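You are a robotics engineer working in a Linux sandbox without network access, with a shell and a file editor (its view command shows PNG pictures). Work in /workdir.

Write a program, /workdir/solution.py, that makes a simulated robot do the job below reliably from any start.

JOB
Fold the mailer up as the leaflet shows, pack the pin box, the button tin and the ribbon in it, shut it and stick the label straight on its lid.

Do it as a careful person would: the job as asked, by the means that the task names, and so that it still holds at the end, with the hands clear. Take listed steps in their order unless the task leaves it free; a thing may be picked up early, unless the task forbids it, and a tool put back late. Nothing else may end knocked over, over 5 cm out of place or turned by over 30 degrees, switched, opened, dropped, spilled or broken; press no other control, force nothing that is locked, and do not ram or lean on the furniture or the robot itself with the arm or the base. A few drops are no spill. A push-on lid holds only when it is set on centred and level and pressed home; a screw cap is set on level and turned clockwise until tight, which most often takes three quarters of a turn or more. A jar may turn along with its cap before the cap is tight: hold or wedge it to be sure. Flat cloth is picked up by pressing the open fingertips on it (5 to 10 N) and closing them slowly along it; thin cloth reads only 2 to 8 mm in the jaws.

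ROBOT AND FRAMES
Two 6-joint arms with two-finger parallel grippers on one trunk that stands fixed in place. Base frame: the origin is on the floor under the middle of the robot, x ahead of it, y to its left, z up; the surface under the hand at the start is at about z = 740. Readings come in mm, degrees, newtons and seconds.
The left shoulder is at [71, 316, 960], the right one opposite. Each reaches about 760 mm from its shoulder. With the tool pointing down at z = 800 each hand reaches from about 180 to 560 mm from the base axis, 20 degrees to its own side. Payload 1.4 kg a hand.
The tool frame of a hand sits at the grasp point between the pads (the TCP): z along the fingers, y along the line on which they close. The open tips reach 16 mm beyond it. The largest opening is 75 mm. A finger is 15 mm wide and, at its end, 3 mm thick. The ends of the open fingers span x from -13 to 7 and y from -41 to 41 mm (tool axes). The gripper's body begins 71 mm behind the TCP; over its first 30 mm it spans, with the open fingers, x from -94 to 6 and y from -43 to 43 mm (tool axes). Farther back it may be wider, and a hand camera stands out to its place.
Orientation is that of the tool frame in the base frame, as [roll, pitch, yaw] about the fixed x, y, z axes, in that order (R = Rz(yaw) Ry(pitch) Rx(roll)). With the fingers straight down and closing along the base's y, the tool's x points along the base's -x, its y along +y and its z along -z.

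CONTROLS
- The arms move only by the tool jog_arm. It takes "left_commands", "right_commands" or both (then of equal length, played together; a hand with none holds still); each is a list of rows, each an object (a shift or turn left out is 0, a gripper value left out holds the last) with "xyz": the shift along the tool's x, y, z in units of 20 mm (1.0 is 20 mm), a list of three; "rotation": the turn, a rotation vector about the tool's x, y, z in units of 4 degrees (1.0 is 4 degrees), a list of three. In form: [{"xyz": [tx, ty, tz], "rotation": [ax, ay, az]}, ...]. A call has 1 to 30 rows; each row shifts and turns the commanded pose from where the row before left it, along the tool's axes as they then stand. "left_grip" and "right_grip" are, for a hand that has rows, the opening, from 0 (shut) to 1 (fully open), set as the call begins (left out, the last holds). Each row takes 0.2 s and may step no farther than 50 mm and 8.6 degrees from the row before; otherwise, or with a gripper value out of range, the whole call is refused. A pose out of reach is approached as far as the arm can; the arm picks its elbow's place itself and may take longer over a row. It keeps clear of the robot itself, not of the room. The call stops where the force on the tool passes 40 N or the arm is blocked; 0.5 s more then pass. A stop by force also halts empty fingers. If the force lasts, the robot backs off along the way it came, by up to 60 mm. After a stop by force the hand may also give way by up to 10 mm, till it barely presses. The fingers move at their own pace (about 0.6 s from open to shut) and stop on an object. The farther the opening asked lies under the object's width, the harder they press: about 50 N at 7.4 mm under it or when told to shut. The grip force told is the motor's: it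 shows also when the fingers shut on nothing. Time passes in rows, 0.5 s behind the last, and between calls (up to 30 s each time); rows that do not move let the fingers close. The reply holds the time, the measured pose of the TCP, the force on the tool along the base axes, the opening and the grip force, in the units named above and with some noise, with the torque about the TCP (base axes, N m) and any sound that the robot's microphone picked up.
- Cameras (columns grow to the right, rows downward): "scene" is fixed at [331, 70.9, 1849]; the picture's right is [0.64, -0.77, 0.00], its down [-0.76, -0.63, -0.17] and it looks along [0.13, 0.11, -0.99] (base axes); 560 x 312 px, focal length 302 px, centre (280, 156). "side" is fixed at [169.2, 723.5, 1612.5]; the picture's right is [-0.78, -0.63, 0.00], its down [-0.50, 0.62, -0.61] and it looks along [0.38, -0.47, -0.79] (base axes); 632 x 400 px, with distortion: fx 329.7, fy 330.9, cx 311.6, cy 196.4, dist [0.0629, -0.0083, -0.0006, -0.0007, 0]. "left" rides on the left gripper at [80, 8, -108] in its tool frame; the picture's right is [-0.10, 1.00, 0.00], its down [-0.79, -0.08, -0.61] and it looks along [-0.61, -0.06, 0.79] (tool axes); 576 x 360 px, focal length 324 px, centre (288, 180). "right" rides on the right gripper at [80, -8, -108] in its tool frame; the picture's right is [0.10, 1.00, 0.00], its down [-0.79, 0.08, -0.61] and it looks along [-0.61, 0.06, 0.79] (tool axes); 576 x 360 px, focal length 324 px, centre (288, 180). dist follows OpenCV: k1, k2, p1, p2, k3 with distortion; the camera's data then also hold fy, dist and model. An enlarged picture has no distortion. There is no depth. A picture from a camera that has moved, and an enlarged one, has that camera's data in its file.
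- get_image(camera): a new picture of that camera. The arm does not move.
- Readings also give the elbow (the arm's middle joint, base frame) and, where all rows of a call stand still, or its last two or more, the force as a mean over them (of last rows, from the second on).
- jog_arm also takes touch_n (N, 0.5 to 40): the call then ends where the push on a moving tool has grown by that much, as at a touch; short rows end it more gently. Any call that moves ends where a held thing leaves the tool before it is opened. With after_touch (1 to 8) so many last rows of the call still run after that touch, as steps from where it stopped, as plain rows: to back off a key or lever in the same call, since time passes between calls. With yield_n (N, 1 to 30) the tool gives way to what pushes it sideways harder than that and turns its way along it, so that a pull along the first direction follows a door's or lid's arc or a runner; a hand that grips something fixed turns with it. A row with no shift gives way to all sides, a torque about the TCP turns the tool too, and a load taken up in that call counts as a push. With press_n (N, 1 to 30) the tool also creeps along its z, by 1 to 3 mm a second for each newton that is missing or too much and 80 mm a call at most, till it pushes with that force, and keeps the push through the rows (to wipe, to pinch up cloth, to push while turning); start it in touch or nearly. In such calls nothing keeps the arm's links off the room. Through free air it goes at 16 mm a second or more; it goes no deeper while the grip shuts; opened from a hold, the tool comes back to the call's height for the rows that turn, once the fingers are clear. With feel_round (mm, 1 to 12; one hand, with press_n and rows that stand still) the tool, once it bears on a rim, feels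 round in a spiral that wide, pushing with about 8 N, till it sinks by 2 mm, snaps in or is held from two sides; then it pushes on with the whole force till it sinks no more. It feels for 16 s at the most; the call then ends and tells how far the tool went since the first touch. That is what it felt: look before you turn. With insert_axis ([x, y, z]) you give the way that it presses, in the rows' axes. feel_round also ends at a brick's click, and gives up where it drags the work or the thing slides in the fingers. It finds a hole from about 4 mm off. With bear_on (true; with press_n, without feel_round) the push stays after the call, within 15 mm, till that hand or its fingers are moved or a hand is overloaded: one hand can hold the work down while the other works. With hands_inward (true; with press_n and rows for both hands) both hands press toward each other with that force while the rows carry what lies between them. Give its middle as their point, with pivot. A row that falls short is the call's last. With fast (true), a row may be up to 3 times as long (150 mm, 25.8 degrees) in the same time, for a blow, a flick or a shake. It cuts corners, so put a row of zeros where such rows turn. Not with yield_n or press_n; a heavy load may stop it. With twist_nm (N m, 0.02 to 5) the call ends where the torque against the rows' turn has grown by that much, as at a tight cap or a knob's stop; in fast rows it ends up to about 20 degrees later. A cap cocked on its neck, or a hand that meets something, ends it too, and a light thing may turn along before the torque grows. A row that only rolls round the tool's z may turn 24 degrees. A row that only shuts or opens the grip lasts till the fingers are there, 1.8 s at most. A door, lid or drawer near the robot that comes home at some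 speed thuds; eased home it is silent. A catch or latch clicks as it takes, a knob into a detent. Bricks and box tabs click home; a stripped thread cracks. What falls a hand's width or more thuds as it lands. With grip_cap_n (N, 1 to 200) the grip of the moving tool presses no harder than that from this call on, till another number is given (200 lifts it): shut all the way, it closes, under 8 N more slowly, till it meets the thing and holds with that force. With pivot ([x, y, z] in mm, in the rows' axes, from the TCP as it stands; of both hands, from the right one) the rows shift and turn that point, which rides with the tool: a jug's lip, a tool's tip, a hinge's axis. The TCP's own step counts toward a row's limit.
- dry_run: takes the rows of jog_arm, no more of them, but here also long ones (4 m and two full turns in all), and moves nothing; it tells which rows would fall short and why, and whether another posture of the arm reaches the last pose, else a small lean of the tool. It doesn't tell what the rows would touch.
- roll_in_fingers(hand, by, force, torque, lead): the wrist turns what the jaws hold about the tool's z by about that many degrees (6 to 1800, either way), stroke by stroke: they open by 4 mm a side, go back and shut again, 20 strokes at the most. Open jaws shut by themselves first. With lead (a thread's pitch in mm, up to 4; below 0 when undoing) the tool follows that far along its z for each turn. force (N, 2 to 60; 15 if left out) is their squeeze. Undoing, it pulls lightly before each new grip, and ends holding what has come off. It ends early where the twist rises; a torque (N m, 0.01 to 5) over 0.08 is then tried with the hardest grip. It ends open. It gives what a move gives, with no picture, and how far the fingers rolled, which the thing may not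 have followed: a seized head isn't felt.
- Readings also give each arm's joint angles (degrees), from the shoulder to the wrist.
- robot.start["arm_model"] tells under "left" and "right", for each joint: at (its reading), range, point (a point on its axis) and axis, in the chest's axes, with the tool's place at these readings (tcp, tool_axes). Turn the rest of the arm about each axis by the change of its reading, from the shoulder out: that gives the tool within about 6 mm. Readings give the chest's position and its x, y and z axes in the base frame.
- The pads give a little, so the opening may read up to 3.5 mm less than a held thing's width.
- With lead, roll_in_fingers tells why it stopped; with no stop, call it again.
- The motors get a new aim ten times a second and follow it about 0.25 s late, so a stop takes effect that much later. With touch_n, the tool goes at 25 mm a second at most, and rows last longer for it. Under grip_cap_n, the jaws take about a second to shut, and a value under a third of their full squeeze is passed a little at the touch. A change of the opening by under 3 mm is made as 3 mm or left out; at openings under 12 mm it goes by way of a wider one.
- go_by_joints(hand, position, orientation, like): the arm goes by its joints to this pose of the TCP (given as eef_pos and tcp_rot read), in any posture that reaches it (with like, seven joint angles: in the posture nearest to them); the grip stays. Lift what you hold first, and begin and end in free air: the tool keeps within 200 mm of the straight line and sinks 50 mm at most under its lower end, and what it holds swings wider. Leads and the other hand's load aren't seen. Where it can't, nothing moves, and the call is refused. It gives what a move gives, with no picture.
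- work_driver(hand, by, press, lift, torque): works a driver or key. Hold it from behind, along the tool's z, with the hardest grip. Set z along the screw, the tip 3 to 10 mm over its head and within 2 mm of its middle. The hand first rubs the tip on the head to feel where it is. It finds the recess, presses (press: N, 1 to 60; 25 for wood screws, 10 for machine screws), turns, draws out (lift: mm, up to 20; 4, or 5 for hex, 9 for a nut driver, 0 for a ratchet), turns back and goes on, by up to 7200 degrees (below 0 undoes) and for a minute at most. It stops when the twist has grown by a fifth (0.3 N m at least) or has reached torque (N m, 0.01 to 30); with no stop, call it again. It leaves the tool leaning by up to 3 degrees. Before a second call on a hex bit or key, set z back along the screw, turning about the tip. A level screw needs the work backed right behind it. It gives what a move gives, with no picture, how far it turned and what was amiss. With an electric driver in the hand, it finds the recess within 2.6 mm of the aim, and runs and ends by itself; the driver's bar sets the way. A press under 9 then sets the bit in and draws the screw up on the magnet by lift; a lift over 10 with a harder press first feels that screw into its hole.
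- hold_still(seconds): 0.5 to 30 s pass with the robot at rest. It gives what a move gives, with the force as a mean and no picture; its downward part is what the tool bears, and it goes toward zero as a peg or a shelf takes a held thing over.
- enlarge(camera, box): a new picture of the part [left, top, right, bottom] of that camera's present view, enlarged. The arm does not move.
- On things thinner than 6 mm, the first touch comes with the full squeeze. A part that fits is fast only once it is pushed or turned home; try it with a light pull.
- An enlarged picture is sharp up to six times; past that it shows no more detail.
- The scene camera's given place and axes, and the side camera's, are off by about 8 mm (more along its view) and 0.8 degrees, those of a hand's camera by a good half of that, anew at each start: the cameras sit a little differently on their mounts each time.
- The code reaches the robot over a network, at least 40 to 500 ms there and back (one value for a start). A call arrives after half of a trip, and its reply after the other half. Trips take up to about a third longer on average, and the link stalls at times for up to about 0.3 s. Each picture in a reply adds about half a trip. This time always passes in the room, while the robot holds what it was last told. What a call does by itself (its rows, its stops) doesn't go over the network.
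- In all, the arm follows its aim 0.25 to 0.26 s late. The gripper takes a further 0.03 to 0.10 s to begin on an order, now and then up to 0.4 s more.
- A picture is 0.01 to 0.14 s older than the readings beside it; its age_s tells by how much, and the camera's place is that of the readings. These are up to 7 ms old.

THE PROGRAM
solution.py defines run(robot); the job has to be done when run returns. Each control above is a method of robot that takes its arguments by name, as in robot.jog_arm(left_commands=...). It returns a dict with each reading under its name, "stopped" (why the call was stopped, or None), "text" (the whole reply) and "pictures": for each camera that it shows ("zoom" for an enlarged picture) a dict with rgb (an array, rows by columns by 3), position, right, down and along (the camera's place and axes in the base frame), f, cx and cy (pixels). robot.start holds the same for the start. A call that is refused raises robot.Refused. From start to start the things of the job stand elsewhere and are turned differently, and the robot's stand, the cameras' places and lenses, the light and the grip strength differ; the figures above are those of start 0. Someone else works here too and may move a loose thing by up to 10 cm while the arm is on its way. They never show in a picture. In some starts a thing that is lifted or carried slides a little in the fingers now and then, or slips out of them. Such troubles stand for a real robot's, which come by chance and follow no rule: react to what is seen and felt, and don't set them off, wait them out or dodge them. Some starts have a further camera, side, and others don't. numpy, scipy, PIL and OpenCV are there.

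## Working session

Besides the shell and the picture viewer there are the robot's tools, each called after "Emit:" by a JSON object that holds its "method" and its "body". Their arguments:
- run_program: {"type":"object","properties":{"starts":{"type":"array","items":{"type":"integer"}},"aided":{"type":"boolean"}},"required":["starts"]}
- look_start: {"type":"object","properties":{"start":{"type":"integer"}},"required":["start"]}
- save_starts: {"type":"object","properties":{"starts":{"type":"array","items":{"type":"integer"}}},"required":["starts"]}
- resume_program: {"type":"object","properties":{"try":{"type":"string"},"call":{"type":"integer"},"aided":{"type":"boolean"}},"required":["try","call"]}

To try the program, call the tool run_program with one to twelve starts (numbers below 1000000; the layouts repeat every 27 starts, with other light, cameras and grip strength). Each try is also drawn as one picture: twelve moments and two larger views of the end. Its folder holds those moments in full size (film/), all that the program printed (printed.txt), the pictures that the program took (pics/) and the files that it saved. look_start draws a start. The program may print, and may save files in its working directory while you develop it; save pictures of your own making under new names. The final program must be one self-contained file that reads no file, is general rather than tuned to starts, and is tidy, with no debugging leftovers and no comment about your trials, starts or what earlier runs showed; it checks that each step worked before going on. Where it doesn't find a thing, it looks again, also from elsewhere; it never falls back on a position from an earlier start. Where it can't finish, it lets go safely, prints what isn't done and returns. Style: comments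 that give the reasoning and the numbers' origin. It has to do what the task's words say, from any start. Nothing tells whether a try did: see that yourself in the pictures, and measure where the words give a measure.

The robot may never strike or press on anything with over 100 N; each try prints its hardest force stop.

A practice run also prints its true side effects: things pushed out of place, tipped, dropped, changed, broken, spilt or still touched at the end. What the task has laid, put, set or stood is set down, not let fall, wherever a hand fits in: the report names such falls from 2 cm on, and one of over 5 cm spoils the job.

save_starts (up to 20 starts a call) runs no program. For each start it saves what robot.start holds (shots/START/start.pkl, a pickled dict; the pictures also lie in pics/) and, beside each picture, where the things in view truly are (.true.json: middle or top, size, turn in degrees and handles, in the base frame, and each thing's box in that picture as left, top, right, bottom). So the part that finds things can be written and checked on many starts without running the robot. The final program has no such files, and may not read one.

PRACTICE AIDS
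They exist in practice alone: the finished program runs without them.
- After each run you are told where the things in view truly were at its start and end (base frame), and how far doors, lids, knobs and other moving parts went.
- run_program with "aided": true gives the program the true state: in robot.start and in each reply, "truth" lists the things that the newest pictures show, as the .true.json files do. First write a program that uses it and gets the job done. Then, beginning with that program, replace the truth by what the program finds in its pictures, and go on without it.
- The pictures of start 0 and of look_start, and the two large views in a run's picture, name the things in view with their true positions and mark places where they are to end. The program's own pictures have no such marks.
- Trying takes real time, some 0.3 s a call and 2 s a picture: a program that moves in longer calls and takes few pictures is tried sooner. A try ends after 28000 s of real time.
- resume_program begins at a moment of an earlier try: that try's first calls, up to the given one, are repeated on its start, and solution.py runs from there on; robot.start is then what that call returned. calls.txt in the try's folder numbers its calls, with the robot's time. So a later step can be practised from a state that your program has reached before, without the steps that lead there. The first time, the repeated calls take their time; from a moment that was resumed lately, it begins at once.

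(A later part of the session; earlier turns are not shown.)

```bash
cd /workdir && cat src/base.py src/arm.py
```

```text
import contextlib
import copy
import functools
import itertools
import re

import numpy as np
import cv2
from scipy import ndimage
from scipy.optimize import least_squares
from scipy.spatial import cKDTree
from scipy.spatial.transform import Rotation as Rot

X, Y, Z = np.eye(3)


class Trouble(Exception):
    """A step that could not be done; the text says which."""


class Moved(Trouble):
    """A thing is no longer where it was seen, and has not been touched."""


# ---------------------------------------------------------------------------------------------- geometry

def vec(*a):
    return np.array(a, float)


def unit(a):
    a = np.asarray(a, float)
    return a / np.linalg.norm(a)


def sin(deg):
    return np.sin(np.radians(deg))


def cos(deg):
    return np.cos(np.radians(deg))


def way(deg):
    return vec(cos(deg), sin(deg), 0)


def heading(v):
    return np.degrees(np.arctan2(v[1], v[0]))


def wrap(deg, period=360):
    return (deg + period / 2) % period - period / 2


def turn(axis, deg):
    return cv2.Rodrigues(unit(axis) * np.radians(deg))[0]


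def rotvec(R):
    return Rot.from_matrix(R).as_rotvec()


def pose(p, R=np.eye(3)):
    T = np.eye(4)
    T[:3, :3], T[:3, 3] = R, p
    return T


def nudge(x):
    """A small pose change from six numbers: mm and a rotation vector in degrees."""
    return pose(x[:3], cv2.Rodrigues(np.radians(x[3:6]))[0])


def inv(T):
    return pose(-T[:3, :3].T @ T[:3, 3], T[:3, :3].T)


def apply(T, pts):
    return np.asarray(pts, float) @ T[:3, :3].T + T[:3, 3]


def shifted(T, by):
    return pose(T[:3, 3] + by, T[:3, :3])


def about(point, axis, deg):
    R = turn(axis, deg)
    return pose(point - R @ np.asarray(point, float), R)


def axes(z, x=None, y=None):
    """Tool axes with the fingers along z, and x or y as near as can be to the given one."""
    z = unit(z)
    x = np.cross(y, z) if x is None else np.asarray(x, float)
    x = unit(x - z * (z @ x))
    return np.column_stack([x, np.cross(z, x), z])


def between(A, B, t):
    R = A[:3, :3] @ cv2.Rodrigues(t * rotvec(A[:3, :3].T @ B[:3, :3]))[0]
    return pose(A[:3, 3] + t * (B[:3, 3] - A[:3, 3]), R)


def gap(A, B):
    return np.linalg.norm(A[:3, 3] - B[:3, 3]), np.degrees(np.linalg.norm(rotvec(A[:3, :3].T @ B[:3, :3])))


def cross(a, b):
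    """np.cross for rows of three, without its overhead."""
    return a[..., [1, 2, 0]] * b[..., [2, 0, 1]] - a[..., [2, 0, 1]] * b[..., [1, 2, 0]]


class Chain:
    """The arm's six joints, from robot.start["arm_model"] (its third entry is a dummy)."""
    REAL = [0, 1, 3, 4, 5, 6]
    # Rough masses (kg) of upper arm, forearm, the two wrist links and the gripper of an arm this size.
    MASS = np.triu(np.tile([1.2, 1.0, 0.45, 0.35, 0.6], (6, 1)), -1)

    def __init__(self, model, chest):
        self.q0 = np.array(model['at'])[self.REAL]
        self.axis = np.array([unit(a) for a in np.array(model['axis'])[self.REAL]])
        self.point = np.array(model['point'])[self.REAL] + chest
        self.lo, self.hi = np.array(model['range'])[self.REAL].T
        self.tool = pose(np.array(model['tcp']) + chest, Rot.from_matrix(np.array(model['tool_axes']).T).as_matrix())
        self.K = np.array([[[0, -a[2], a[1]], [a[2], 0, -a[0]], [-a[1], a[0], 0]] for a in self.axis])
        self.KK = self.K @ self.K

    def joints(self, q):
        """Tool pose, and each joint's axis and point, at these angles."""
        a = np.radians(q - self.q0)[:, None, None]
        Rs = np.eye(3) + np.sin(a) * self.K + (1 - np.cos(a)) * self.KK
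        R, t, ax, pt = np.eye(3), np.zeros(3), [], []
        for Ri, w, p in zip(Rs, self.axis, self.point):
            ax.append(R @ w)
            pt.append(R @ p + t)
            R = R @ Ri
            t = pt[-1] - R @ p
        return pose(t, R) @ self.tool, np.array(ax), np.array(pt)

    def fk(self, q):
        return self.joints(q)[0]

    def weight(self, q):
        """Torque of the arm's own weight on each joint (N m)."""
        T, ax, pt = self.joints(q)
        middles = np.vstack([(pt[1:4] + pt[2:5]) / 2, pt[5], apply(T, [-44, 0, -90])])
        lever = self.MASS @ middles - self.MASS.sum(1)[:, None] * pt
        return 9.81e-3 * (cross(lever, -Z) * ax).sum(1)

    def ik(self, T, q, lever=200):
        """Joint angles for T near q, and what is left of the error (mm; a turn counts at this lever)."""
        q, last = np.array(q, float), np.inf
        for i in range(40):
            F, ax, pt = self.joints(q)
            e = np.r_[T[:3, 3] - F[:3, 3], lever * cv2.Rodrigues(T[:3, :3] @ F[:3, :3].T)[0].ravel()]
            left = np.linalg.norm(e)
            if left < 0.05 or (i > 8 and left > 0.995 * last):
                break
            last = left
            J = np.vstack([cross(ax, F[:3, 3] - pt).T, lever * ax.T])
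            damp = lever ** 2 / 400 * np.eye(6)
            dq = np.degrees(np.linalg.solve(J.T @ J + damp, J.T @ e))
            pinned = ((q <= self.lo) & (dq < 0)) | ((q >= self.hi) & (dq > 0))
            if pinned.any():
                J[:, pinned] = 0
                dq = np.degrees(np.linalg.solve(J.T @ J + damp, J.T @ e))
            q = np.clip(q + dq * min(1, 25 / (np.abs(dq).max() + 1e-9)), self.lo, self.hi)
        return q, left


# ---------------------------------------------------------------------------------------------- the arms

TIP = 16.0                                      # the fingertips lie this far beyond the TCP
FLEX = vec(0, 0.05, 0.05, 0.75, 0.55, 0)        # degrees that each joint sags, unseen by its motor, per N m of weight
GIVE = vec(0.06, 0.06, 0.06, 0.42, 0.42, 0.42)  # the same per N m of push, from pressing a fingertip on the table
STICK = vec(0.28, 0.65, 0.45, 0.38, 0.40, 0.45)  # degrees by which friction lets each joint trail its aim
STIFF = vec(80, 80, 80, 10, 10, 10)             # N m per radian between a joint and its aim


class Arm:
    """One arm. Poses are those of the point between the fingertips, where it truly is (see calibrate)."""

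    def __init__(self, name, start):
        self.name = name
        self.side = 1 if name == 'right' else -1
        self.chain = Chain(start['arm_model'][name], np.array(start['chest position']))
        self.offset = np.zeros(6)               # error of each motor's zero, degrees
        self.read(start)
        self.mount = inv(self.reading) @ Picture(start['pictures'][name]).T
        self.grip = 1.0
        self.load = 0                           # how far beyond the fingertips the middle of a carried thing lies
        self.contact = np.zeros(3)              # where the hand pushes, from between the fingertips in tool axes
        self.resync()

    def read(self, reply):
        n = self.name
        self.reading = pose(reply[n + '_eef_pos'], Rot.from_euler('xyz', reply[n + '_tcp_rot'], degrees=True).as_matrix())
        self.q = self.chain.ik(self.reading, np.array(reply[n + '_joint angles'])[Chain.REAL])[0]
        self.force = np.array(reply.get(n + '_mean force', reply[n + '_force']))
        self.width = reply[n + '_width']

    def resync(self):
        """The robot takes its present pose as its aim at the start and after a stop."""
        self.sent, self.aim_q, self.lead = self.reading.copy(), self.q.copy(), np.zeros(6)
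        self.wanted = self.q.copy()
        self.push = np.zeros(3)                 # force that the fingertips are to put on what they touch, N

    def bend(self, q):
        return self.offset + FLEX * self.chain.weight(q)

    def tool(self, q):
        return self.chain.fk(q + self.bend(q))

    def tips(self, q):
        return self.tool(q) @ pose(TIP * Z)

    @property
    def torque(self):
        """What the joints put on the things touched, from how far they trail their aims (N m)."""
        return STIFF * np.radians(self.wanted - self.q)

    @property
    def felt(self):
        """The force that the fingertip puts on what it touches. The joints with the least friction count most."""
        T, ax, pt = self.chain.joints(self.q)
        doubt = STIFF * np.radians(STICK)
        return np.linalg.lstsq(cross(ax, apply(T, TIP * Z + self.contact) - pt) / 1000 / doubt[:, None], self.torque / doubt, rcond=None)[0]

    @property
    def now(self):
        return self.tips(self.q - GIVE * self.torque)

    @property
    def aim(self):
        return self.tips(self.aim_q)

    def follow(self, T, q, lever=200):
        """Motor angles near q that put the fingertips at T, and the error left."""
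        true, left = self.chain.ik(T @ pose(-TIP * Z), q + self.bend(q), lever)
        return true - self.bend(true - self.offset), left

    def solve(self, T):
        """As follow, but from any posture; joints at their very ends count as error."""
        best = None
        for seed in [self.aim_q] + [vec(self.aim_q[0], 30, 85, 35, 90, roll) for roll in (0, 85, -85)]:
            q, left = self.follow(T, seed)
            left += max(0, 1.5 - self.room(q))
            if best is None or left < best[1]:
                best = q, left
            if left < 0.5:
                break
        return best

    def watching(self, target, place):
        """Motor angles that bring the camera near place and show it the target clear of the fingers, 15 degrees off its axis."""
        def misses(q):
            camera = self.tool(q) @ self.mount
            return np.r_[camera[:3, 3] - place, 2000 * (unit(apply(inv(camera), target)) - vec(0, -sin(15), cos(15))), 0.05 * q]
        return least_squares(misses, vec(-30, 0, 95, 70, 55, -70), bounds=(self.chain.lo + 6, self.chain.hi - 6), max_nfev=25).x

    def room(self, q):
        return np.min(np.r_[q - self.chain.lo, self.chain.hi - q])

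    def row(self, q, fast=False):
        """The jog row toward q. Each joint is aimed ahead by its friction, in the way that it last moved."""
        if len(q) > 6:
            q, self.push = q[:6], q[6:]
        self.lead = np.clip(self.lead + 6 * (q - self.aim_q), -STICK, STICK)
        self.aim_q = q
        return self.send(fast)

    def strained(self, q, push, contact):
        """The angles to aim the soft joints at, so that they stand at q and push with that force."""
        T, ax, pt = self.chain.joints(q)
        return q + cross(ax, apply(T, TIP * Z + contact) - pt) @ push / 1000 * (np.degrees(1 / STIFF) + GIVE)

    def force_for(self, shift):
        """By how much the push has to grow to shift a free fingertip that far."""
        T, ax, pt = self.chain.joints(self.q)
        J = cross(ax, apply(T, TIP * Z + self.contact) - pt)
        return np.linalg.solve(J.T / STIFF @ J / 1000, shift)

    def send(self, fast=False):
        self.wanted = self.strained(self.aim_q, self.push, self.contact)
        T = self.chain.fk(np.clip(self.wanted + self.lead, self.chain.lo + 0.3, self.chain.hi - 0.3))
        d, a = gap(self.sent, T)
        T = between(self.sent, T, min(1, (3 if fast else 1) / max(d / 49.5, a / 8.5, 0.1)))
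        D, self.sent = inv(self.sent) @ T, T
        return {'xyz': (D[:3, 3] / 20).tolist(), 'rotation': (np.degrees(rotvec(D[:3, :3])) / 4).tolist()}


class Body:
    """Both arms and the cameras."""

    def __init__(self, robot):
        self.robot = robot
        self.left, self.right = Arm('left', robot.start), Arm('right', robot.start)
        self.arms = (self.left, self.right)
        self.overhead = Picture(robot.start['pictures']['scene']).T
        self.heard = ''

    def other(self, arm):
        return self.left if arm is self.right else self.right

    def take(self, reply):
        for arm in self.arms:
            arm.read(reply)
        self.heard += ''.join(line for line in reply['text'].splitlines() if line.startswith('heard'))
        return reply

    def play(self, paths, **options):
        """Run the paths {arm: motor angles} together.

        Card that springs out of the jaws stops a call, and so may the jolt when it gives under a push; then go on."""
        n, first, jolts = max(map(len, paths.values())), 0, 0
        while first < n:
            args, last = dict(options), min(n, first + 30)
            for arm, path in paths.items():
                args[arm.name + '_commands'] = [arm.row(path[min(i, len(path) - 1)], options.get('fast')) for i in range(first, last)]
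                args[arm.name + '_grip'] = arm.grip
            reply = self.take(self.robot.jog_arm(**args))
            stop = re.search(r'row (\d+) \((\w+) hand\): the (held thing|force)', reply['text'])
            jolts += bool(stop) and stop[3] == 'force'
            if stop and (stop[3] != 'force' or jolts < 3 and np.linalg.norm(getattr(self, stop[2]).push) > 10):
                self.anchor(*self.arms)
                paths = {arm: paths.get(arm, [arm.aim_q]) for arm in self.arms}
                last, n = first + int(stop[1]) - 1, n + 2
            elif reply['stopped'] or 'out of reach' in reply['text']:
                self.anchor(*self.arms)
                for arm in self.arms:
                    arm.resync()
                raise Trouble('an arm was stopped on its way')
            first = last

    def anchor(self, *arms):
        """After a stop the robot aims at wherever it was just then. Rows are relative, so give it a known aim."""
        for arm in arms:
            arm.sent = arm.reading
            self.take(self.robot.go_by_joints(hand=arm.name, position=arm.sent[:3, 3].tolist(), like=np.insert(arm.q, 2, 0).tolist(),
                                              orientation=Rot.from_matrix(arm.sent[:3, :3]).as_euler('xyz', degrees=True).tolist()))

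    def wait(self, seconds=0.5):
        self.take(self.robot.hold_still(seconds=seconds))

    def settle(self, *arms, within=0.8):
        """In free air: work off what friction has left between the fingertips and their aim."""
        for _ in range(5):
            off = [arm for arm in arms if gap(arm.now, arm.aim)[0] > within]
            if not off:
                return
            for arm in off:
                miss = arm.aim_q - arm.q
                back = (miss * arm.lead < 0) & (np.abs(miss) > 0.07)
                arm.lead = np.clip(np.where(back, 0.8 * STICK * np.sign(miss), arm.lead + miss), -2.5, 2.5)
            self.take(self.robot.jog_arm(**{arm.name + '_commands': [arm.send(), {}] for arm in off}))

    def eye(self, camera):
        arm = getattr(self, camera, None)
        return arm.tool(arm.q) @ arm.mount if arm else self.overhead

    def look(self, camera, box=None):
        """A new picture, with the calibrated place of its camera."""
        arm = getattr(self, camera, None)
        if box is None:
            pic = Picture(self.robot.get_image(camera=camera)['pictures'][camera])
        else:
            pic = Picture(self.robot.enlarge(camera=camera, box=[int(round(b)) for b in box])['pictures']['zoom'])
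        if arm:
            pic.q = arm.q.copy()
        pic.T = self.eye(camera)
        pic.doubts = vec(2, 2, 2, 0.5, 0.5, 0.5) if arm else np.full(6, 1e-3)     # mm and degrees that the camera may be off
        return pic

    def close_up(self, camera, pts, margin=30):
        """An enlarged picture of these points and that many mm around them."""
        pic = Picture(self.robot.start['pictures'][camera])
        pic.T = self.eye(camera)
        px, pad = pic.pixels(pts), margin * pic.f / np.linalg.norm(pts.mean(0) - pic.T[:3, 3])
        half = pic.size * np.clip(((np.ptp(px, axis=0) / 2 + pad) / pic.size).max(), 1 / 12, 1 / 2)
        middle = np.clip((px.min(0) + px.max(0)) / 2, half, pic.size - half)
        return self.look(camera, np.r_[middle - half, middle + half])
```

```bash
cd /workdir && cat src/shape.py src/see.py src/box.py
```

```text
# ---------------------------------------------------------------------------------------------- room that an arm takes
# Measured from pictures of one hand taken by the other. Tool axes, from the fingertips, in mm.

FINGER_BACK = vec(0, 24, 44, 55, 68)        # distance behind the tip,
FINGER_HEEL = vec(-6, -26, -48, -62, -94)   # where its sloping edge lies there (the straight one is at x = 6),
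FINGER_THICK = vec(3, 6.5, 12, 16, 22)      # and how thick it is
PALM = 79                                   # the fingers' carriers bridge the jaws this far behind the tips
PLATE = np.array([[x, y, z] for x in (-94, -44, 6) for y in (-43, 0, 43) for z in (-87, -104)])
LENS = vec(85, 0, -133)
AXLE = vec(-44, 0, -133)                    # the last joint's axis, where the camera's stalk sits on it
WRIST = vec(-44, 0, -182)


def outside(*beyond):
    """Distance from a solid, given how far points lie beyond each of its faces; below zero inside."""
    b = np.array(beyond)
    return np.sqrt((np.maximum(b, 0) ** 2).sum(0)) + np.minimum(b.max(0), 0)


class Shape:
    """An arm in one posture: wedges for the fingers, a slab for their rails and balls for the rest."""

    def __init__(self, arm, q, width):
        T, _, joint = arm.chain.joints(q + arm.bend(q))
        self.T, self.width = T @ pose(TIP * Z), width
        lens, axle, wrist = apply(self.T, [LENS - 8 * arm.side * Y, AXLE, WRIST])
        runs = [(lens, lens, 1, 17), (axle, lens, 8, 7), (axle, wrist, 3, 33), (joint[4], 1.35 * joint[4] - 0.35 * wrist, 2, 39),
                (joint[3], joint[3], 1, 44), (joint[3], joint[2], 7, 36), (joint[2], joint[1], 5, 42)]
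        runs += [(self.T[:3, 3], apply(self.T, arm.load * Z), 3, 30)] if arm.load else []
        self.balls = np.vstack([np.linspace(a, b, n) for a, b, n, _ in runs])
        self.radii = np.concatenate([np.full(n, r) for _, _, n, r in runs])

    def corners(self):
        fingers = [np.c_[x + 0 * FINGER_BACK, s * (self.width / 2 + FINGER_THICK), -FINGER_BACK] for x in (FINGER_HEEL, 6) for s in (1, -1)]
        return apply(self.T, np.vstack(fingers + [PLATE]))

    def from_fingers(self, pts):
        x, y, z = apply(inv(self.T), pts).T
        y = np.abs(y) - self.width / 2
        return outside(np.maximum(-y, y - np.interp(-z, FINGER_BACK, FINGER_THICK)), np.maximum(z, -87 - z),
                       np.maximum(x - 6, 0.65 * (np.interp(-z, FINGER_BACK, FINGER_HEEL) - x)))

    def from_rest(self, pts):
        x, y, z = apply(inv(self.T), pts).T
        balls = np.sqrt(np.maximum((pts ** 2).sum(1)[:, None] + (self.balls ** 2).sum(1) - 2 * pts @ self.balls.T, 0)) - self.radii
        return np.minimum(outside(np.abs(x + 44) - 50, np.abs(y) - 43, np.abs(z + 95.5) - 8.5), balls.min(1))

    def points(self):
        corners = self.corners()
        return np.vstack([corners, self.balls]), np.r_[np.zeros(len(corners)), self.radii]

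    def from_arm(self, other):
        return min((np.minimum(a.from_fingers(pts), a.from_rest(pts)) - radii).min()
                   for a, (pts, radii) in ((self, other.points()), (other, self.points())))

    def from_trunk(self):
        """The trunk's front and top, as found with dry runs."""
        pts, radii = self.points()
        return (outside(pts[:, 0] - 170, pts[:, 2] - 865) - radii).min()


# ---------------------------------------------------------------------------------------------- pictures

TABLE = 740.0
CARD = 3.0


class Picture:
    def __init__(self, data):
        self.rgb, self.f, self.centre = data['rgb'], data['f'], vec(data['cx'], data['cy'])
        R = Rot.from_matrix(np.column_stack([data['right'], data['down'], data['along']])).as_matrix()
        self.T = pose(data['position'], R)
        self.size = vec(*self.rgb.shape[1::-1])

    def pixels(self, pts):
        p = apply(inv(self.T), pts)
        return self.centre + self.f * p[..., :2] / np.maximum(p[..., 2:], 1)

    def rays(self, px):
        px = np.asarray(px, float)
        return np.concatenate([(px - self.centre) / self.f, np.ones(px.shape[:-1] + (1,))], -1)

    def on_level(self, px, z):
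        d = self.rays(px) @ self.T[:3, :3].T
        return self.T[:3, 3] + d * (z - self.T[2, 3]) / np.minimum(d[..., 2:], -0.02)

    def logs(self):
        return np.log(cv2.GaussianBlur(self.rgb.astype(np.float32), (0, 0), 0.7) + 12).transpose(2, 0, 1)

    def tealness(self):
        """Over 0.2 on the card, under -0.1 on the wood, in light and in shadow."""
        im = cv2.GaussianBlur(self.rgb.astype(np.float32), (0, 0), 0.7)
        return ((im[..., 1] + im[..., 2]) / 2 - im[..., 0]) / (im.mean(2) + 15), im

    def evidence(self):
        """1 on teal card, -1 on bare wood, 0 on whatever may hide either."""
        t, im = self.tealness()
        return np.float32(t > 0.2) - ((t < -0.15) & (im.mean(2) > 50))

    def card_edges(self):
        """Points (to a fraction of a pixel) where card borders on wood: there the red is half way up."""
        t, im = self.tealness()
        k = np.ones((5, 5), np.uint8)
        near = (cv2.dilate(np.uint8(t > 0.2), k) & cv2.dilate(np.uint8((t < -0.05) & (im.mean(2) > 70)), k)) > 0
        hi, lo = cv2.dilate(im[..., 0], k), cv2.erode(im[..., 0], k)
        s, out = im[..., 0] - (hi + lo) / 2, []
        for dy, dx in ((0, 1), (1, 0)):
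            cut = np.s_[:s.shape[0] - dy, :s.shape[1] - dx]
            a, b = s[cut], s[dy:, dx:]
            y, x = np.nonzero((a * b < 0) & near[cut] & (np.abs(a - b) > 0.12 * (hi - lo)[cut]))
            w = a[y, x] / (a[y, x] - b[y, x])
            out.append(np.c_[x + dx * w + 0.5, y + dy * w + 0.5])
        return np.vstack(out)

    def edges(self):
        """Rays to where teal card borders on anything redder (there the red is half way up), and which way that lies."""
        t, im = self.tealness()
        k, red = np.ones((5, 5), np.uint8), im[..., 0]
        hi, lo = cv2.dilate(red, k), cv2.erode(red, k)
        near = (cv2.dilate(t, k) > 0.25) & (cv2.erode(t, k) < 0.4 * cv2.dilate(t, k)) & (hi - lo > 18)
        slope = np.dstack([ndimage.gaussian_filter(red, 1.3, order=order) for order in ((0, 1), (1, 0))])
        s, px, normals = red - (hi + lo) / 2, [], []
        for dy, dx in ((0, 1), (1, 0)):
            cut = np.s_[:s.shape[0] - dy, :s.shape[1] - dx]
            a, b = s[cut], s[dy:, dx:]
            y, x = np.nonzero((a * b < 0) & (near & (np.abs(slope[..., dy]) > np.abs(slope[..., dx])))[cut] & (np.abs(a - b) > 0.12 * (hi - lo)[cut]))
            w = a[y, x] / (a[y, x] - b[y, x])
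            px.append(np.c_[x + dx * w + 0.5, y + dy * w + 0.5])
            normals.append(slope[y, x] / np.linalg.norm(slope[y, x], axis=1, keepdims=True))
        px, normals = np.vstack(px), np.vstack(normals)
        some = np.random.default_rng(0).permutation(len(px))[:900]
        return self.rays(px[some]), normals[some]


# ---------------------------------------------------------------------------------------------- the blank
# The mailer's frame: origin on the table under the middle of the floor panel, x (u) to the right along the long
# side, y (v) toward the lid, z up. The cut was measured from pictures of the flat blank, in mm.

def quarter(cu, cv, r, a0, a1):
    return [(cu + r * cos(a), cv + r * sin(a)) for a in np.linspace(a0, a1, 7)]


def mirrored(half):
    return half + [(-u, v) for u, v in half[::-1]]


EAR = [(90.5, 52.3), (131, 52.9), (134.6, 56.6), (134.6, 92.2), (110, 106.6), (90.5, 107.9)]
WING = [(82.6, 112.8), (97.7, 116.6), (109.3, 124), (122.6, 137.3), (133.8, 152.8), (133.8, 179.7), (82.6, 197.4)]
FLAP = [(77.3, 205)] + quarter(55.3, 237, 22, 0, 90)
FRONT = quarter(0, -110, 10, 90, 0) + [(90.5, -110)]
SIDE = [(90.5, 49.6), (155, 50.4), (155, 46.3), (220.2, 43.2)]
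OUTLINE = mirrored(FRONT + [(u, -v) for u, v in EAR[::-1] + SIDE] + SIDE[::-1] + EAR + [(90.5, 110.5), (82.6, 110.5)]
                   + WING + [(82.6, 205)] + FLAP)
SLOT = [(84.3, -11), (89.3, -11), (89.3, 11), (84.3, 11)]


class Blank:
    """Signed distance from the flat blank's outline, and fits of pictures to it."""
    FINE, CORNER = 3, vec(320, 200)

    def __init__(self):
        mask = np.zeros((560 * self.FINE, 640 * self.FINE), np.uint8)
        for shape, value in ((OUTLINE, 1), (SLOT, 0), ([(-u, v) for u, v in SLOT], 0)):
            cv2.fillPoly(mask, [np.int32((np.array(shape) + self.CORNER) * self.FINE * 16 + 0.5)], value, shift=4)
        inside, outside = (cv2.distanceTransform(m, cv2.DIST_L2, cv2.DIST_MASK_PRECISE) for m in (mask, 1 - mask))
        self.field = cv2.GaussianBlur(outside - inside + 0.5, (0, 0), 1) / self.FINE

    def distance(self, pts):
        return ndimage.map_coordinates(self.field, ((pts[:, :2] + self.CORNER) * self.FINE).T[::-1], output=float, order=1, mode='nearest')

    def misfit(self, camera, rays):
        """How far edge rays pass the outline (of the card's top or bottom face), in mm as seen from 250 mm."""
        d, o = rays @ camera[:3, :3].T, camera[:3, 3]
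        reach = [(z - o[2]) / np.minimum(d[:, 2:], -0.05) for z in (CARD, 0)]
        return np.minimum(*[self.distance(o + d * t) for t in reach]) * 250 / reach[0][:, 0]

    def find(self, pic):
        """The blank's pose from a picture that shows most of it, and the share of edge points that agree."""
        n, parts, stats, _ = cv2.connectedComponentsWithStats(np.uint8(pic.tealness()[0] > 0.2))
        edges = pic.card_edges()
        if n < 2 or len(edges) < 50:
            return None, 0
        card = np.uint8(parts == 1 + np.argmax(stats[1:, 4]))
        edges = edges[cv2.dilate(card, np.ones((7, 7), np.uint8))[tuple(np.int32(edges).T[::-1])] > 0]
        pts = pic.on_level(edges, TABLE + CARD)[::max(1, len(edges) // 400)]
        middle = pic.on_level(np.argwhere(card)[::5, ::-1] + 0.5, TABLE + CARD).mean(0)
        best = None
        for yaw in range(0, 360, 20):
            x = np.r_[(middle - turn(Z, yaw) @ vec(0, 55, 0))[:2], yaw]      # the area's middle is at v = 55
            for scale in (15, 3):
                fit = least_squares(lambda x: self.distance(apply(inv(on_table(*x)), pts)), x, loss='cauchy', f_scale=scale, max_nfev=20)
                x = fit.x
            if best is None or fit.cost < best.cost:
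                best = fit
        return on_table(*best.x), np.mean(np.abs(best.fun) < 4)

    def place_camera(self, camera, rays):
        """The camera pose (in the mailer's frame) near the given one that fits best, and the share that agrees."""
        x = np.zeros(6)
        for scale in (12, 4, 1.5, 0.5):
            x = least_squares(lambda x: np.r_[self.misfit(camera @ nudge(x), rays), x * vec(1, 1, 1, 3, 3, 3) * scale / 40],
                              x, loss='cauchy', f_scale=scale, x_scale=[4, 4, 4, 1, 1, 1], max_nfev=25).x
        return camera @ nudge(x), np.abs(self.misfit(camera @ nudge(x), rays)) < 1


def on_table(x, y, yaw):
    return pose(vec(x, y, TABLE), turn(Z, yaw))


# ---------------------------------------------------------------------------------------------- calibration

TIP_CORNERS = np.array([[5.3, -39, 15.5], [5.3, 39, 15.5]])     # of the open fingers, toward the camera; tool axes


def fingertips(pics, mount):
    """Where the two open fingertips show. They alone stay dark in all pictures of a hand."""
    green = np.percentile([p.rgb[..., 1] for p in pics], 80, axis=0).astype(np.float32)
    c = apply(inv(mount), TIP_CORNERS)
    out = []
    for x, y in np.int32(pics[0].centre + pics[0].f * c[:, :2] / c[:, 2:]):
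        cut = cv2.resize(green[y - 40:y + 50, x - 45:x + 45], None, fx=4, fy=4, interpolation=cv2.INTER_CUBIC)
        level = (np.percentile(cut, 2) + np.median(cut[:80])) / 2
        n, parts, stats, _ = cv2.connectedComponentsWithStats(np.uint8(cut < level))
        if n < 2:
            return None
        rows, cols = np.nonzero(parts == 1 + np.argmax(stats[1:, 4]))
        top = rows < rows.min() + 8
        out.append([x - 45 + (cols[top].mean() + 0.5) / 4, y - 40 + (rows[top].mean() + 0.5) / 4])
    return np.array(out)


def adjust(blank, views, M):
    """Fit the blank's pose and each arm's motor zeros and camera mount to views {arm: pictures of the flat blank}.

    Gives these and the misfit that is left, which is about 1 where all is well."""
    seen, tips = {}, {}
    for arm, pics in views.items():
        tips[arm], seen[arm] = fingertips(pics, arm.mount), []
        for pic in pics:
            rays = pic.rays(pic.card_edges())
            rays = rays[::max(1, len(rays) // 350)]
            if len(rays) < 100:
                continue
            camera, good = blank.place_camera(inv(M) @ pic.T, rays)
            if good.mean() > 0.6:
                # What the view tells about its camera's pose, as a weight; play in the joints limits it.
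                J = np.array([blank.misfit(camera @ nudge(e), rays[good]) - blank.misfit(camera @ nudge(-e), rays[good])
                              for e in 0.1 * np.eye(6)]).T / 0.2 / 0.6
                spread = np.linalg.inv(J.T @ J + 1e-4 * np.eye(6)) + np.diag(vec(0.5, 0.5, 0.5, 0.12, 0.12, 0.12) ** 2)
                seen[arm].append((pic.q + FLEX * arm.chain.weight(pic.q), inv(camera), np.linalg.cholesky(np.linalg.inv(spread)).T))
        if len(seen[arm]) < 4:
            return M, [], np.inf
    # Expected sizes of the errors, from the robot's description: motor zeros in degrees, then the mount.
    usual = vec(1, 0.7, 0.7, 1, 2.5, 1.5, 5, 5, 8, 0.5, 0.5, 0.5)

    def unpack(x):
        return M @ pose([x[0], x[1], 0], turn(Z, x[2])), x[3:].reshape(-1, 12) * usual

    def residuals(x):
        blank_pose, errors = unpack(x)
        out = [x[3:]]
        for (arm, views_of_arm), e in zip(seen.items(), errors):
            mount = arm.mount @ nudge(e[6:])
            for q, camera, weight in views_of_arm:
                D = camera @ inv(blank_pose) @ arm.chain.fk(q + e[:6]) @ mount
                out.append(weight @ np.r_[D[:3, 3], np.degrees(cv2.Rodrigues(D[:3, :3])[0].ravel())])
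            if tips[arm] is not None:
                c, pic = apply(inv(mount), TIP_CORNERS), views[arm][0]
                out.append((pic.centre + pic.f * c[:, :2] / c[:, 2:] - tips[arm]).ravel() / 0.4)
        return np.concatenate(out)

    fit = least_squares(residuals, np.zeros(3 + 12 * len(seen)))
    fit = least_squares(residuals, fit.x, loss='soft_l1', f_scale=2.5)
    M, errors = unpack(fit.x)
    return M, errors, np.sqrt(np.mean(fit.fun ** 2))


# ---------------------------------------------------------------------------------------------- the mailer

def rectangle(u0, u1, v0, v1):
    return [(u0, v0), (u1, v0), (u1, v1), (u0, v1)]


class Panel:
    """A stiff piece of the blank. It hangs on its parent by a crease that lies `at` mm along `out`."""

    def __init__(self, parent, out, at, shape):
        self.parent, self.out, self.at = parent, out, at
        self.hinge, self.axis = at * out + CARD / 2 * Z, np.cross(out, Z)
        self.shape = np.c_[shape, np.full(len(shape), CARD / 2)]
        self.length = np.ptp(self.shape @ self.axis)
        rim = [np.linspace(a, b, int(np.linalg.norm(b - a) / 5) + 1, endpoint=False) for a, b in zip(self.shape, np.roll(self.shape, -1, 0))]
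        lo, hi = self.shape.min(0), self.shape.max(0)
        grid = [(u, v, CARD / 2) for u in np.arange(lo[0] + 6, hi[0], 8) for v in np.arange(lo[1] + 6, hi[1], 8)
                if cv2.pointPolygonTest(np.float32(shape), (u, v), True) > 3]
        self.points = np.vstack(rim + [np.reshape(grid, (-1, 3))])


def cut_panels():
    panels = {'floor': Panel(None, Y, 0, rectangle(-93.3, 93.3, -49, 49)),
              'front wall': Panel('floor', -Y, 49, mirrored(FRONT[1:] + [(90.5, -49)])),
              'back wall': Panel('floor', Y, 49, rectangle(-90.5, 90.5, 49, 110.3)),
              'lid': Panel('back wall', Y, 110, rectangle(-82.6, 82.6, 110, 205)),
              'tuck flap': Panel('lid', Y, 205, mirrored(FLAP))}
    for name, s in (('right', 1), ('left', -1)):
        for part, parent, at, shape in (('front ear', 'front wall', 90, np.array(EAR) * [1, -1]), ('back ear', 'back wall', 90, EAR),
                                        ('lid wing', 'lid', 82.2, WING), ('outer wall', 'floor', 93.3, rectangle(93.3, 154.2, -50, 50)),
                                        ('wall top', name + ' outer wall', 154.2, rectangle(154.2, 161.2, -46.2, 46.2)),
                                        ('inner wall', name + ' wall top', 161.2, [(161.2, -46), (220.2, -43.2), (220.2, 43.2), (161.2, 46)])):
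            panels[f'{name} {part}'] = Panel(parent, s * X, at, np.array(shape) * [s, 1])
    return panels


PANELS = cut_panels()
HANDIEST = on_table(425, 0, -90)        # nearer, a leaning hand meets the trunk; farther, the wrists run out of reach


def on_side(name, side):
    return name if side > 0 else ' '.join({'right': 'left', 'left': 'right'}.get(word, word) for word in name.split())


class Mailer:
    """Where the mailer stands (M) and how far each crease is folded, in degrees."""

    def __init__(self, M, angles=None):
        self.M, self.angles = M, dict(dict.fromkeys(PANELS, 0.0), **(angles or {}))
        self.frames = {}
        for name, panel in PANELS.items():
            self.frames[name] = self.frames[panel.parent] @ about(panel.hinge, panel.axis, self.angles[name]) if panel.parent else M

    def folded(self, angles, side=1):
        return Mailer(self.M, {**self.angles, **{on_side(name, side): deg for name, deg in angles.items()}}) if angles else self

    def carried(self, D):
        return self if np.array_equal(D, np.eye(4)) else Mailer(self.M @ D, self.angles)

    def points(self, names):
        return np.vstack([np.empty((0, 3))] + [apply(self.frames[n], PANELS[n].points) for n in names])
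```

```bash
cd /workdir && cat src/fit.py src/find.py src/plan.py
```

```text
# ---------------------------------------------------------------------------------------------- seeing the folded mailer

class Rim:
    """Points along the blank's cut edges and creases, each with its panel and the direction across the edge."""
    CORNER = vec(230, 120)

    def __init__(self):
        self.names = list(PANELS)
        self.map = np.full((390, 460), 255, np.uint8)       # the panel that each square mm belongs to
        for i, panel in enumerate(PANELS.values()):
            cv2.fillPoly(self.map, [np.int32(panel.shape[:, :2] + self.CORNER + 0.5)], i)
        rows = []
        for shape in (OUTLINE, SLOT[::-1], [(-u, v) for u, v in SLOT]):
            for a, b in zip(np.array(shape), np.roll(shape, -1, 0)):
                n = round(np.linalg.norm(b - a) / 3)
                for p in a + np.outer((np.arange(n) + 0.5) / max(n, 1), b - a):
                    out = unit(b - a)[::-1] * [1, -1]
                    depth = [cv2.pointPolygonTest(np.float32(panel.shape[:, :2]), tuple(p - out), True) for panel in PANELS.values()]
                    rows.append([*p, CARD / 2, *out, 0, np.argmax(depth)])
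        cuts = len(rows)
        for i, panel in enumerate(list(PANELS.values())[1:], 1):
            ends = panel.shape[np.abs(panel.shape @ panel.out - panel.at) < 1] @ panel.axis
            rows += [[*(panel.hinge + t * panel.axis), *panel.out, i] for t in np.arange(ends.min() + 1.5, ends.max(), 3)]
        rows = np.array(rows)
        self.points, self.out, self.panel, self.cut = rows[:, :3], rows[:, 3:6], rows[:, 6].astype(int), np.arange(len(rows)) < cuts
        self.parent = np.array([self.names.index(panel.parent or 'floor') for panel in PANELS.values()])[self.panel]
        self.carries = np.eye(len(PANELS), dtype=bool)      # [panel, crease]: does that crease move the panel?
        for i, panel in enumerate(list(PANELS.values())[1:], 1):
            self.carries[i] |= self.carries[self.names.index(panel.parent)]

    def seen(self, mailer, eye):
        """Where a teal face ends as seen from eye: points, the direction away from the teal, and their panels."""
        frames = np.array(list(mailer.frames.values()))
        F = frames[self.panel]
        P = np.einsum('nij,nj->ni', F[:, :3, :3], self.points) + F[:, :3, 3]
        out, before = (np.einsum('nij,nj->ni', G[:, :3, :3], self.out) for G in (F, frames[self.parent]))
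        facing, cut = ((eye - P) * F[:, :3, 2]).sum(1, keepdims=True), ((eye - P) * out).sum(1, keepdims=True)
        front = F[:, :3, 2] * np.where(facing > 0, 1, -1)
        away = (np.abs(facing) * out - cut * front) / np.hypot(facing, cut)
        # Where the brown cut shows, teal card behind it ends there too. A crease is an edge if both its panels lie to one side.
        brown = self.cut & (cut[:, 0] > 0.5 * np.abs(facing[:, 0]))
        ridge = ~self.cut & ((before * away).sum(1) < 0)
        P, away, panel = (np.concatenate([a[self.cut], b[brown], c[ridge]]) for a, b, c in (
            (P + front * CARD / 2, P - front * CARD / 2, P - away * CARD / 2), (away, -away, -away), (self.panel,) * 3))
        free = np.ones(len(P), bool)
        for i, back in enumerate(map(inv, frames)):
            p, e = apply(back, P) - CARD / 2 * Z, apply(back, eye) - CARD / 2 * Z
            behind = np.flatnonzero((p[:, 2] * np.sign(e[2]) < -2) & (panel != i))
            hit = (p[behind] + (e - p[behind]) * p[behind, 2:] / (p[behind, 2:] - e[2]))[:, :2] + self.CORNER + 0.5
            free[behind] &= self.map[tuple(np.int32(np.clip(hit, 0, (459, 389))).T[::-1])] != i
        return P[free], away[free], panel[free]

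    def match(self, mailer, camera, pic, scale):
        """For each edge point of the picture: the rim's point that is most like it, its miss in mm, and how far to trust it."""
        R, eye = camera[:3, :3], camera[:3, 3]
        P, away, panel = self.seen(mailer, eye)
        c, m = (P - eye) @ R, away @ R
        rays, normals = pic.edges
        depth, weight = c[:, 2].mean(), 6 + 2 * scale
        tree = cKDTree(np.c_[depth * c[:, :2] / c[:, 2:], weight * m[:, :2] / np.linalg.norm(m[:, :2], axis=1, keepdims=True)])
        far, i = tree.query(np.c_[depth * rays[:, :2], weight * normals])
        miss = (m[i] * (c[i] - rays * c[i, 2:])).sum(1)
        return P[i], away[i], panel[i], miss, (far < 3 + 2.5 * scale) / (1 + (miss / scale) ** 2) ** 2

    def agreement(self, mailer, cameras, pics, scale):
        """How many edge points agree, less one for each 25 pixels of card left out or of wood covered."""
        total = 0
        for camera, pic in zip(cameras, pics):
            covered = np.zeros(pic.evidence.shape, np.uint8)
            for name, F in mailer.frames.items():
                c = apply(inv(camera) @ F, PANELS[name].shape)
                cv2.fillPoly(covered, [np.int32(pic.centre + pic.f * c[:, :2] / np.maximum(c[:, 2:], 20))], 1)
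            wrong = (pic.evidence > 0).sum() - pic.evidence[covered > 0].sum()
            total += self.match(mailer, camera, pic, scale)[-1].sum() - wrong / 25
        return total

    def fit(self, guess, doubts, pics, scales=(24, 14, 8, 4, 2, 1.2)):
        """Move the mailer, its creases and the cameras till the rim lies on the edges seen.

        doubts are the expected errors of guess: x, y, yaw, tipping about the back wall's crease, then each crease.
        Gives how many edge points agree, the mailer and the cameras' poses."""
        n = len(doubts)
        spread = np.concatenate([doubts] + [pic.doubts for pic in pics])
        x = np.zeros(len(spread))
        for scale in np.repeat(scales, 3):
            M = shifted(guess.M @ pose(0 * Z, turn(Z, x[2])), vec(x[0], x[1], 0)) @ about(49 * Y, X, -x[3])
            mailer = Mailer(M, {name: guess.angles[name] + change for name, change in zip(self.names[1:], x[4:n])})
            hinges = [(M[:3, 3], Z), (apply(M, 49 * Y), -M[:3, 0])]
            hinges += [(apply(F, PANELS[name].hinge), F[:3, :3] @ PANELS[name].axis) for name, F in list(mailer.frames.items())[1:]]
            at, axis = map(np.array, zip(*hinges))
            A, b, cameras = np.diag(spread ** -2), -x * spread ** -2, []
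            for k, pic in enumerate(pics):
                own = slice(n + 6 * k, n + 6 * k + 6)
                cameras.append(pic.T @ nudge(x[own]))
                R, eye = cameras[k][:3, :3], cameras[k][:3, 3]
                P, away, panel, miss, trust = self.match(mailer, cameras[k], pic, scale)
                J = np.zeros((len(P), len(x)))
                J[:, :2] = away[:, :2]
                J[:, 2:n] = np.radians(cross(P, away) @ axis.T - away @ cross(axis, at).T)
                J[:, 4:n] *= self.carries[panel, 1:]
                J[:, own] = -np.c_[away @ R, np.radians(cross(P - eye, away) @ R)]
                # Neighbouring points share their errors, so each counts for a fraction only.
                JW = J.T * trust / (2 + 1.2 * scale) ** 2
                A, b = A + JW @ J, b - JW @ miss
            x += np.linalg.solve(A, b)
        return self.agreement(mailer, cameras, pics, 2), mailer, cameras

    def search(self, guesses, pics, loose):
        """As fit, from the best of the guesses; the mailer may have been moved far, and the creases named in loose may
        have any angle. Gives the mailer and the share of the edges seen that it explains."""
        doubts = np.r_[15, 15, 6, 1, [6 if name in loose else 1.5 for name in self.names[1:]]]
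        edges = max(300, sum(len(pic.edges[0]) for pic in pics))
        better = functools.partial(max, key=lambda found: found[0])
        best = better([self.fit(guess, doubts, pics) for guess in guesses])
        if best[0] < 0.4 * edges:
            guess = guesses[0]
            middle = guess.points(PANELS).mean(0)
            card = np.argwhere(largest(pics[0].evidence > 0))[::9, ::-1]
            shift = pics[0].on_level(card, middle[2]).mean(0) - middle if len(card) else 0 * Z
            for yaw in (0, 20, -20, 40, -40):
                best = better(best, self.fit(Mailer(shifted(about(middle, Z, yaw) @ guess.M, shift), guess.angles), doubts, pics))
        for name in loose:
            _, mailer, cameras = best
            others = [mailer.folded({name: deg}) for deg in range(-20, 125, 10) if abs(deg - mailer.angles[name]) > 7]
            scores = [self.agreement(other, cameras, pics, 7) for other in others]
            if max(scores) > self.agreement(mailer, cameras, pics, 7) + 2:
                found = self.fit(others[np.argmax(scores)], doubts, pics, (8, 4, 2, 1.2))
                best = found if found[0] > best[0] + 6 else best
        return best[1], best[0] / edges


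RIM = Rim()


# ---------------------------------------------------------------------------------------------- seeing the other things

ITEMS = {'pin box': (56, 36, 16), 'button tin': (45, 45, 16), 'ribbon': (48, 48, 16)}
SIZES = {**ITEMS, 'label': (55, 80, 0), 'board': (100, 230, 8), 'feeder': (120, 142, 75)}
# What each thing has more of than its surroundings, from the logarithms of red, green and blue: these keep their
# differences in light and shadow. The clipping leaves out the wood's own yellow and the card's blue.
MARKS = {'pin box': lambda r, g, b: np.maximum((r + g) / 2 - b, 0.5),
         'button tin': lambda r, g, b: np.maximum(b - g, 0.05),
         'ribbon': lambda r, g, b: np.minimum(r, b),
         'label': lambda r, g, b: np.minimum(r, b),
         'board': lambda r, g, b: b - r}
CLEARLY = 0.5           # in a close-up, this share of its outline stands out if the thing is there


class Outline:
    """Finds a thing of known size that stands on the plane of the frame F, by the contrast across its outline."""

    def __init__(self, name, pic, F):
        self.pic, self.F, self.size, self.mark = pic, F, vec(*SIZES[name]), MARKS[name](*pic.logs)
        self.round = self.size[0] == self.size[1]
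        self.wall = self.size[2] * (name in ('pin box', 'button tin'))      # these two have their colour on their sides too
        if self.round:
            self.out = np.array([way(deg) for deg in range(0, 360, 9)])
            self.points = self.out * self.size / 2
        else:
            self.out = np.repeat([X, Y, -X, -Y], 10, axis=0)
            self.points = (self.out + cross(self.out, Z) * np.tile(np.linspace(-0.85, 0.85, 10), 4)[:, None]) * self.size / 2

    def shown(self, pts):
        px = self.pic.pixels(apply(self.F, pts)) - 0.5
        return ndimage.map_coordinates(self.mark, [px[..., 1], px[..., 0]], order=1, mode='nearest')

    def scores(self, poses, step):
        """For each x, y, yaw: the share of the outline that stands out over this step (mm)."""
        c, s = (f(poses[:, 2])[:, None, None] for f in (cos, sin))
        pts, out = (c * a - s * cross(a, Z) for a in (self.points, self.out))
        pts = pts + poses[:, None] * vec(1, 1, 0) + self.size[2] * Z
        pts -= self.wall * Z * (((apply(inv(self.F), self.pic.T[:3, 3]) - pts) * out).sum(2, keepdims=True) > 0)
        contrast = self.shown(pts - step * out) - self.shown(pts + step * out)
        return (contrast / (np.abs(contrast) + 0.15)).mean(1)

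    def refine(self, x, reach, sway=90):
        """The best x, y, yaw within reach (mm) and sway (degrees) of x, and its score."""
        for step in (5, 2.5, 1.2, 0.5):
            turned = np.degrees(2 * step / self.size.max())
            grid = [by * np.arange(-np.ceil(far / by), np.ceil(far / by) + 1) for far, by in ((reach, step), (reach, step), (sway * (not self.round), turned))]
            poses = x + np.array(list(itertools.product(*grid)))
            x, reach, sway = poses[self.scores(poses, max(step, 1.5)).argmax()], 1.5 * step, 1.5 * turned
        return x, self.scores(x[None], 3)[0]

    def candidates(self, *reach, count=3):
        """Likely poses within reach (along x and y) of the frame's origin, the best first."""
        poses = np.array(list(itertools.product(*[np.arange(-far, far + 1, 7.0) for far in reach], [0])))
        scores = np.max([self.scores(poses + yaw * Z, 9) for yaw in ([0] if self.round else (0, 45, 90, 135))], axis=0)
        found = []
        for _ in range(3 * count):
            best = poses[scores.argmax()]
            scores[np.linalg.norm(poses - best, axis=1) < 40] = -9
            found.append(self.refine(best, 10))
        return [x for x, _ in sorted(found, key=lambda pair: -pair[1])[:count]]

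    def placed(self, x):
        return self.F @ pose(x * vec(1, 1, 0), turn(Z, x[2]))


def largest(mask):
    _, parts, stats, _ = cv2.connectedComponentsWithStats(np.uint8(mask))
    return np.uint8(parts == 1 + np.argmax(np.r_[stats[1:, 4], 0]))


def table_and_leaflet(pic, M):
    """The corners of the table as far as it shows, and the foot of the leaflet, which leans back behind the blank."""
    r, g, b = pic.logs
    card, k = largest(pic.tealness()[0] > 0.2), np.ones((3, 3), np.uint8)
    beside = (cv2.dilate(card, k, iterations=8) > cv2.dilate(card, k, iterations=2)) & (r - b > 0.3)
    warm, bright = np.median((r - b)[beside]), np.median(g[beside])
    wood = cv2.morphologyEx(np.uint8((r - b > warm - 0.2) & (g > bright - 0.3)), cv2.MORPH_OPEN, k)
    flat = pic.on_level(np.dstack(np.meshgrid(*map(np.arange, pic.size))) + 0.5, TABLE)
    table = cv2.convexHull(np.float32(flat[largest(wood | cv2.dilate(card, k, iterations=2)) > 0][:, :2]))
    paper = (r - b < warm - 0.17) & (r > g - 0.06) & (g > bright - 0.25) & (flat[..., 0] > M[0, 3] + 100) & (np.abs(flat[..., 1] - M[1, 3]) < 600)
    sheet = flat[largest(cv2.morphologyEx(np.uint8(paper), cv2.MORPH_OPEN, k)) > 0]
    if len(sheet) < 500:
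        return table, None
    corners = cv2.approxPolyDP(cv2.convexHull(np.float32(sheet[:, :2])), 9, True)[:, 0]
    feet = [on_table(*(a + c) / 2, heading(c - a)) for a, c in zip(corners, np.roll(corners, -1, 0)) if a[1] - c[1] > 200]
    return table, min(feet, key=lambda T: T[0, 3], default=None)


# ---------------------------------------------------------------------------------------------- keeping clear

class Thing:
    """A block, or a round thing, that stands at the pose T of its foot. The arms keep berth mm away from it."""

    def __init__(self, T, size, berth=10):
        self.T, self.size, self.berth = T, vec(*size), berth
        half = np.maximum(self.size / 2 + berth - 10, 1)
        grid = np.array(list(itertools.product(*[np.linspace(-1, 1, min(int(h / 7) + 2, 15)) for h in half])))
        grid = grid[np.abs(grid).max(1) == 1]
        if size[0] == size[1]:
            grid[:, :2] /= np.maximum(1, np.linalg.norm(grid[:, :2], axis=1, keepdims=True))
        self.points = apply(T, grid * half + self.size / 2 * Z)


class Space:
    """What one arm has to keep clear of: things {name: points}, the mailer and the other arm.

    Its fingers, but nothing else of it, may meet what is named in touch."""

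    def __init__(self, things, mailer, ground, touch, other):
        self.ground, self.other = ground, other
        self.things = np.vstack([np.empty((0, 3))] + [pts for name, pts in things.items() if name not in touch])
        # Card that lies flat counts as table.
        self.card, self.touched = (pts[pts[:, 2] > TABLE + 5] for pts in map(mailer.points, (set(PANELS) - set(touch), set(PANELS) & set(touch))))
        self.touched = np.vstack([self.touched] + [pts for name, pts in things.items() if name in touch])

    def margins(self, shape):
        """Room to spare in mm, beyond what the errors of each kind of obstacle call for."""
        pts, radii = shape.points()
        behind = (shape.T[:3, 3] - pts) @ shape.T[:3, 2]
        out = {'trunk': shape.from_trunk() - 3, 'table': (pts[:, 2] - radii - self.ground + np.interp(behind, [0, 70], [12, -3])).min()}
        if self.other:
            out['arm'] = shape.from_arm(self.other) - 8
        if len(self.things):
            out['things'] = min(shape.from_fingers(self.things).min(), shape.from_rest(self.things).min()) - 10
        if len(self.card):
            out['card'] = min(shape.from_fingers(self.card).min() - 1, shape.from_rest(self.card).min() - 4)
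        if len(self.touched):
            out['touched'] = shape.from_rest(self.touched).min() - 2
        return out

    def route(self, arm, goal, *widths):
        """Motor angles from the arm's aim to the goal: two random trees are grown till they meet, then cut short."""
        start, rng = arm.aim_q, np.random.default_rng(0)

        def spare_at(q):
            return min(self.margins(Shape(arm, q, widths[int(sweep(q - start) > sweep(q - goal))])).values())

        ends = [(q, min(spare_at(q), WIDE_BERTH) - 2) for q in (start, goal)]

        def free(a, b):
            n = int(sweep(b - a) / 12) + 1
            for i in rng.permutation(n):
                q = a + (b - a) * (i + 1) / n
                if spare_at(q) < min([WIDE_BERTH] + [spare + 0.08 * sweep(q - end) for end, spare in ends]):
                    return False
            return True

        trees, way = ([[start]], [[goal]]), [start, goal] if free(start, goal) else None
        for attempt in range(1500):
            if way:
                break
            mine, theirs = trees[attempt % 2], trees[1 - attempt % 2]
            # Less of the second and third joints lifts the hand, and above the work there is mostly room.
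            wish = start + (goal - start) * rng.uniform() + rng.normal(vec(0, -12, -8, 0, 0, 0), vec(20, 15, 20, 25, 25, 30))
            wish = np.clip(wish, arm.chain.lo + 4, arm.chain.hi - 4)
            branch = min(mine, key=lambda b: sweep(wish - b[-1]))
            q = branch[-1] + (wish - branch[-1]) * min(1, rng.uniform(30, 160) / sweep(wish - branch[-1]))
            if free(branch[-1], q):
                mine.append(branch + [q])
                link = min(theirs, key=lambda b: sweep(q - b[-1]))
                if free(q, link[-1]):
                    way = (mine[-1] + link[::-1])[::-1 if attempt % 2 else 1]
        if not way:
            raise Trouble(f'the {arm.name} arm finds no clear way')
        rows, i = [], 0
        while i < len(way) - 1:
            j = next(j for j in range(len(way) - 1, i, -1) if j == i + 1 or free(way[i], way[j]))
            n = int(max(sweep(way[j] - way[i]) / 36, np.abs(way[j] - way[i])[[0, 3, 4, 5]].sum() / 9)) + 1
            rows += list(np.linspace(way[i], way[j], n + 1)[1:])
            i = j
        return rows


WIDE_BERTH = 20


def sweep(dq):
    """About how far the hand moves, in mm, when the joints turn by dq."""
    return np.linalg.norm(dq * vec(7, 7, 6, 4.5, 3.3, 2.2))
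```

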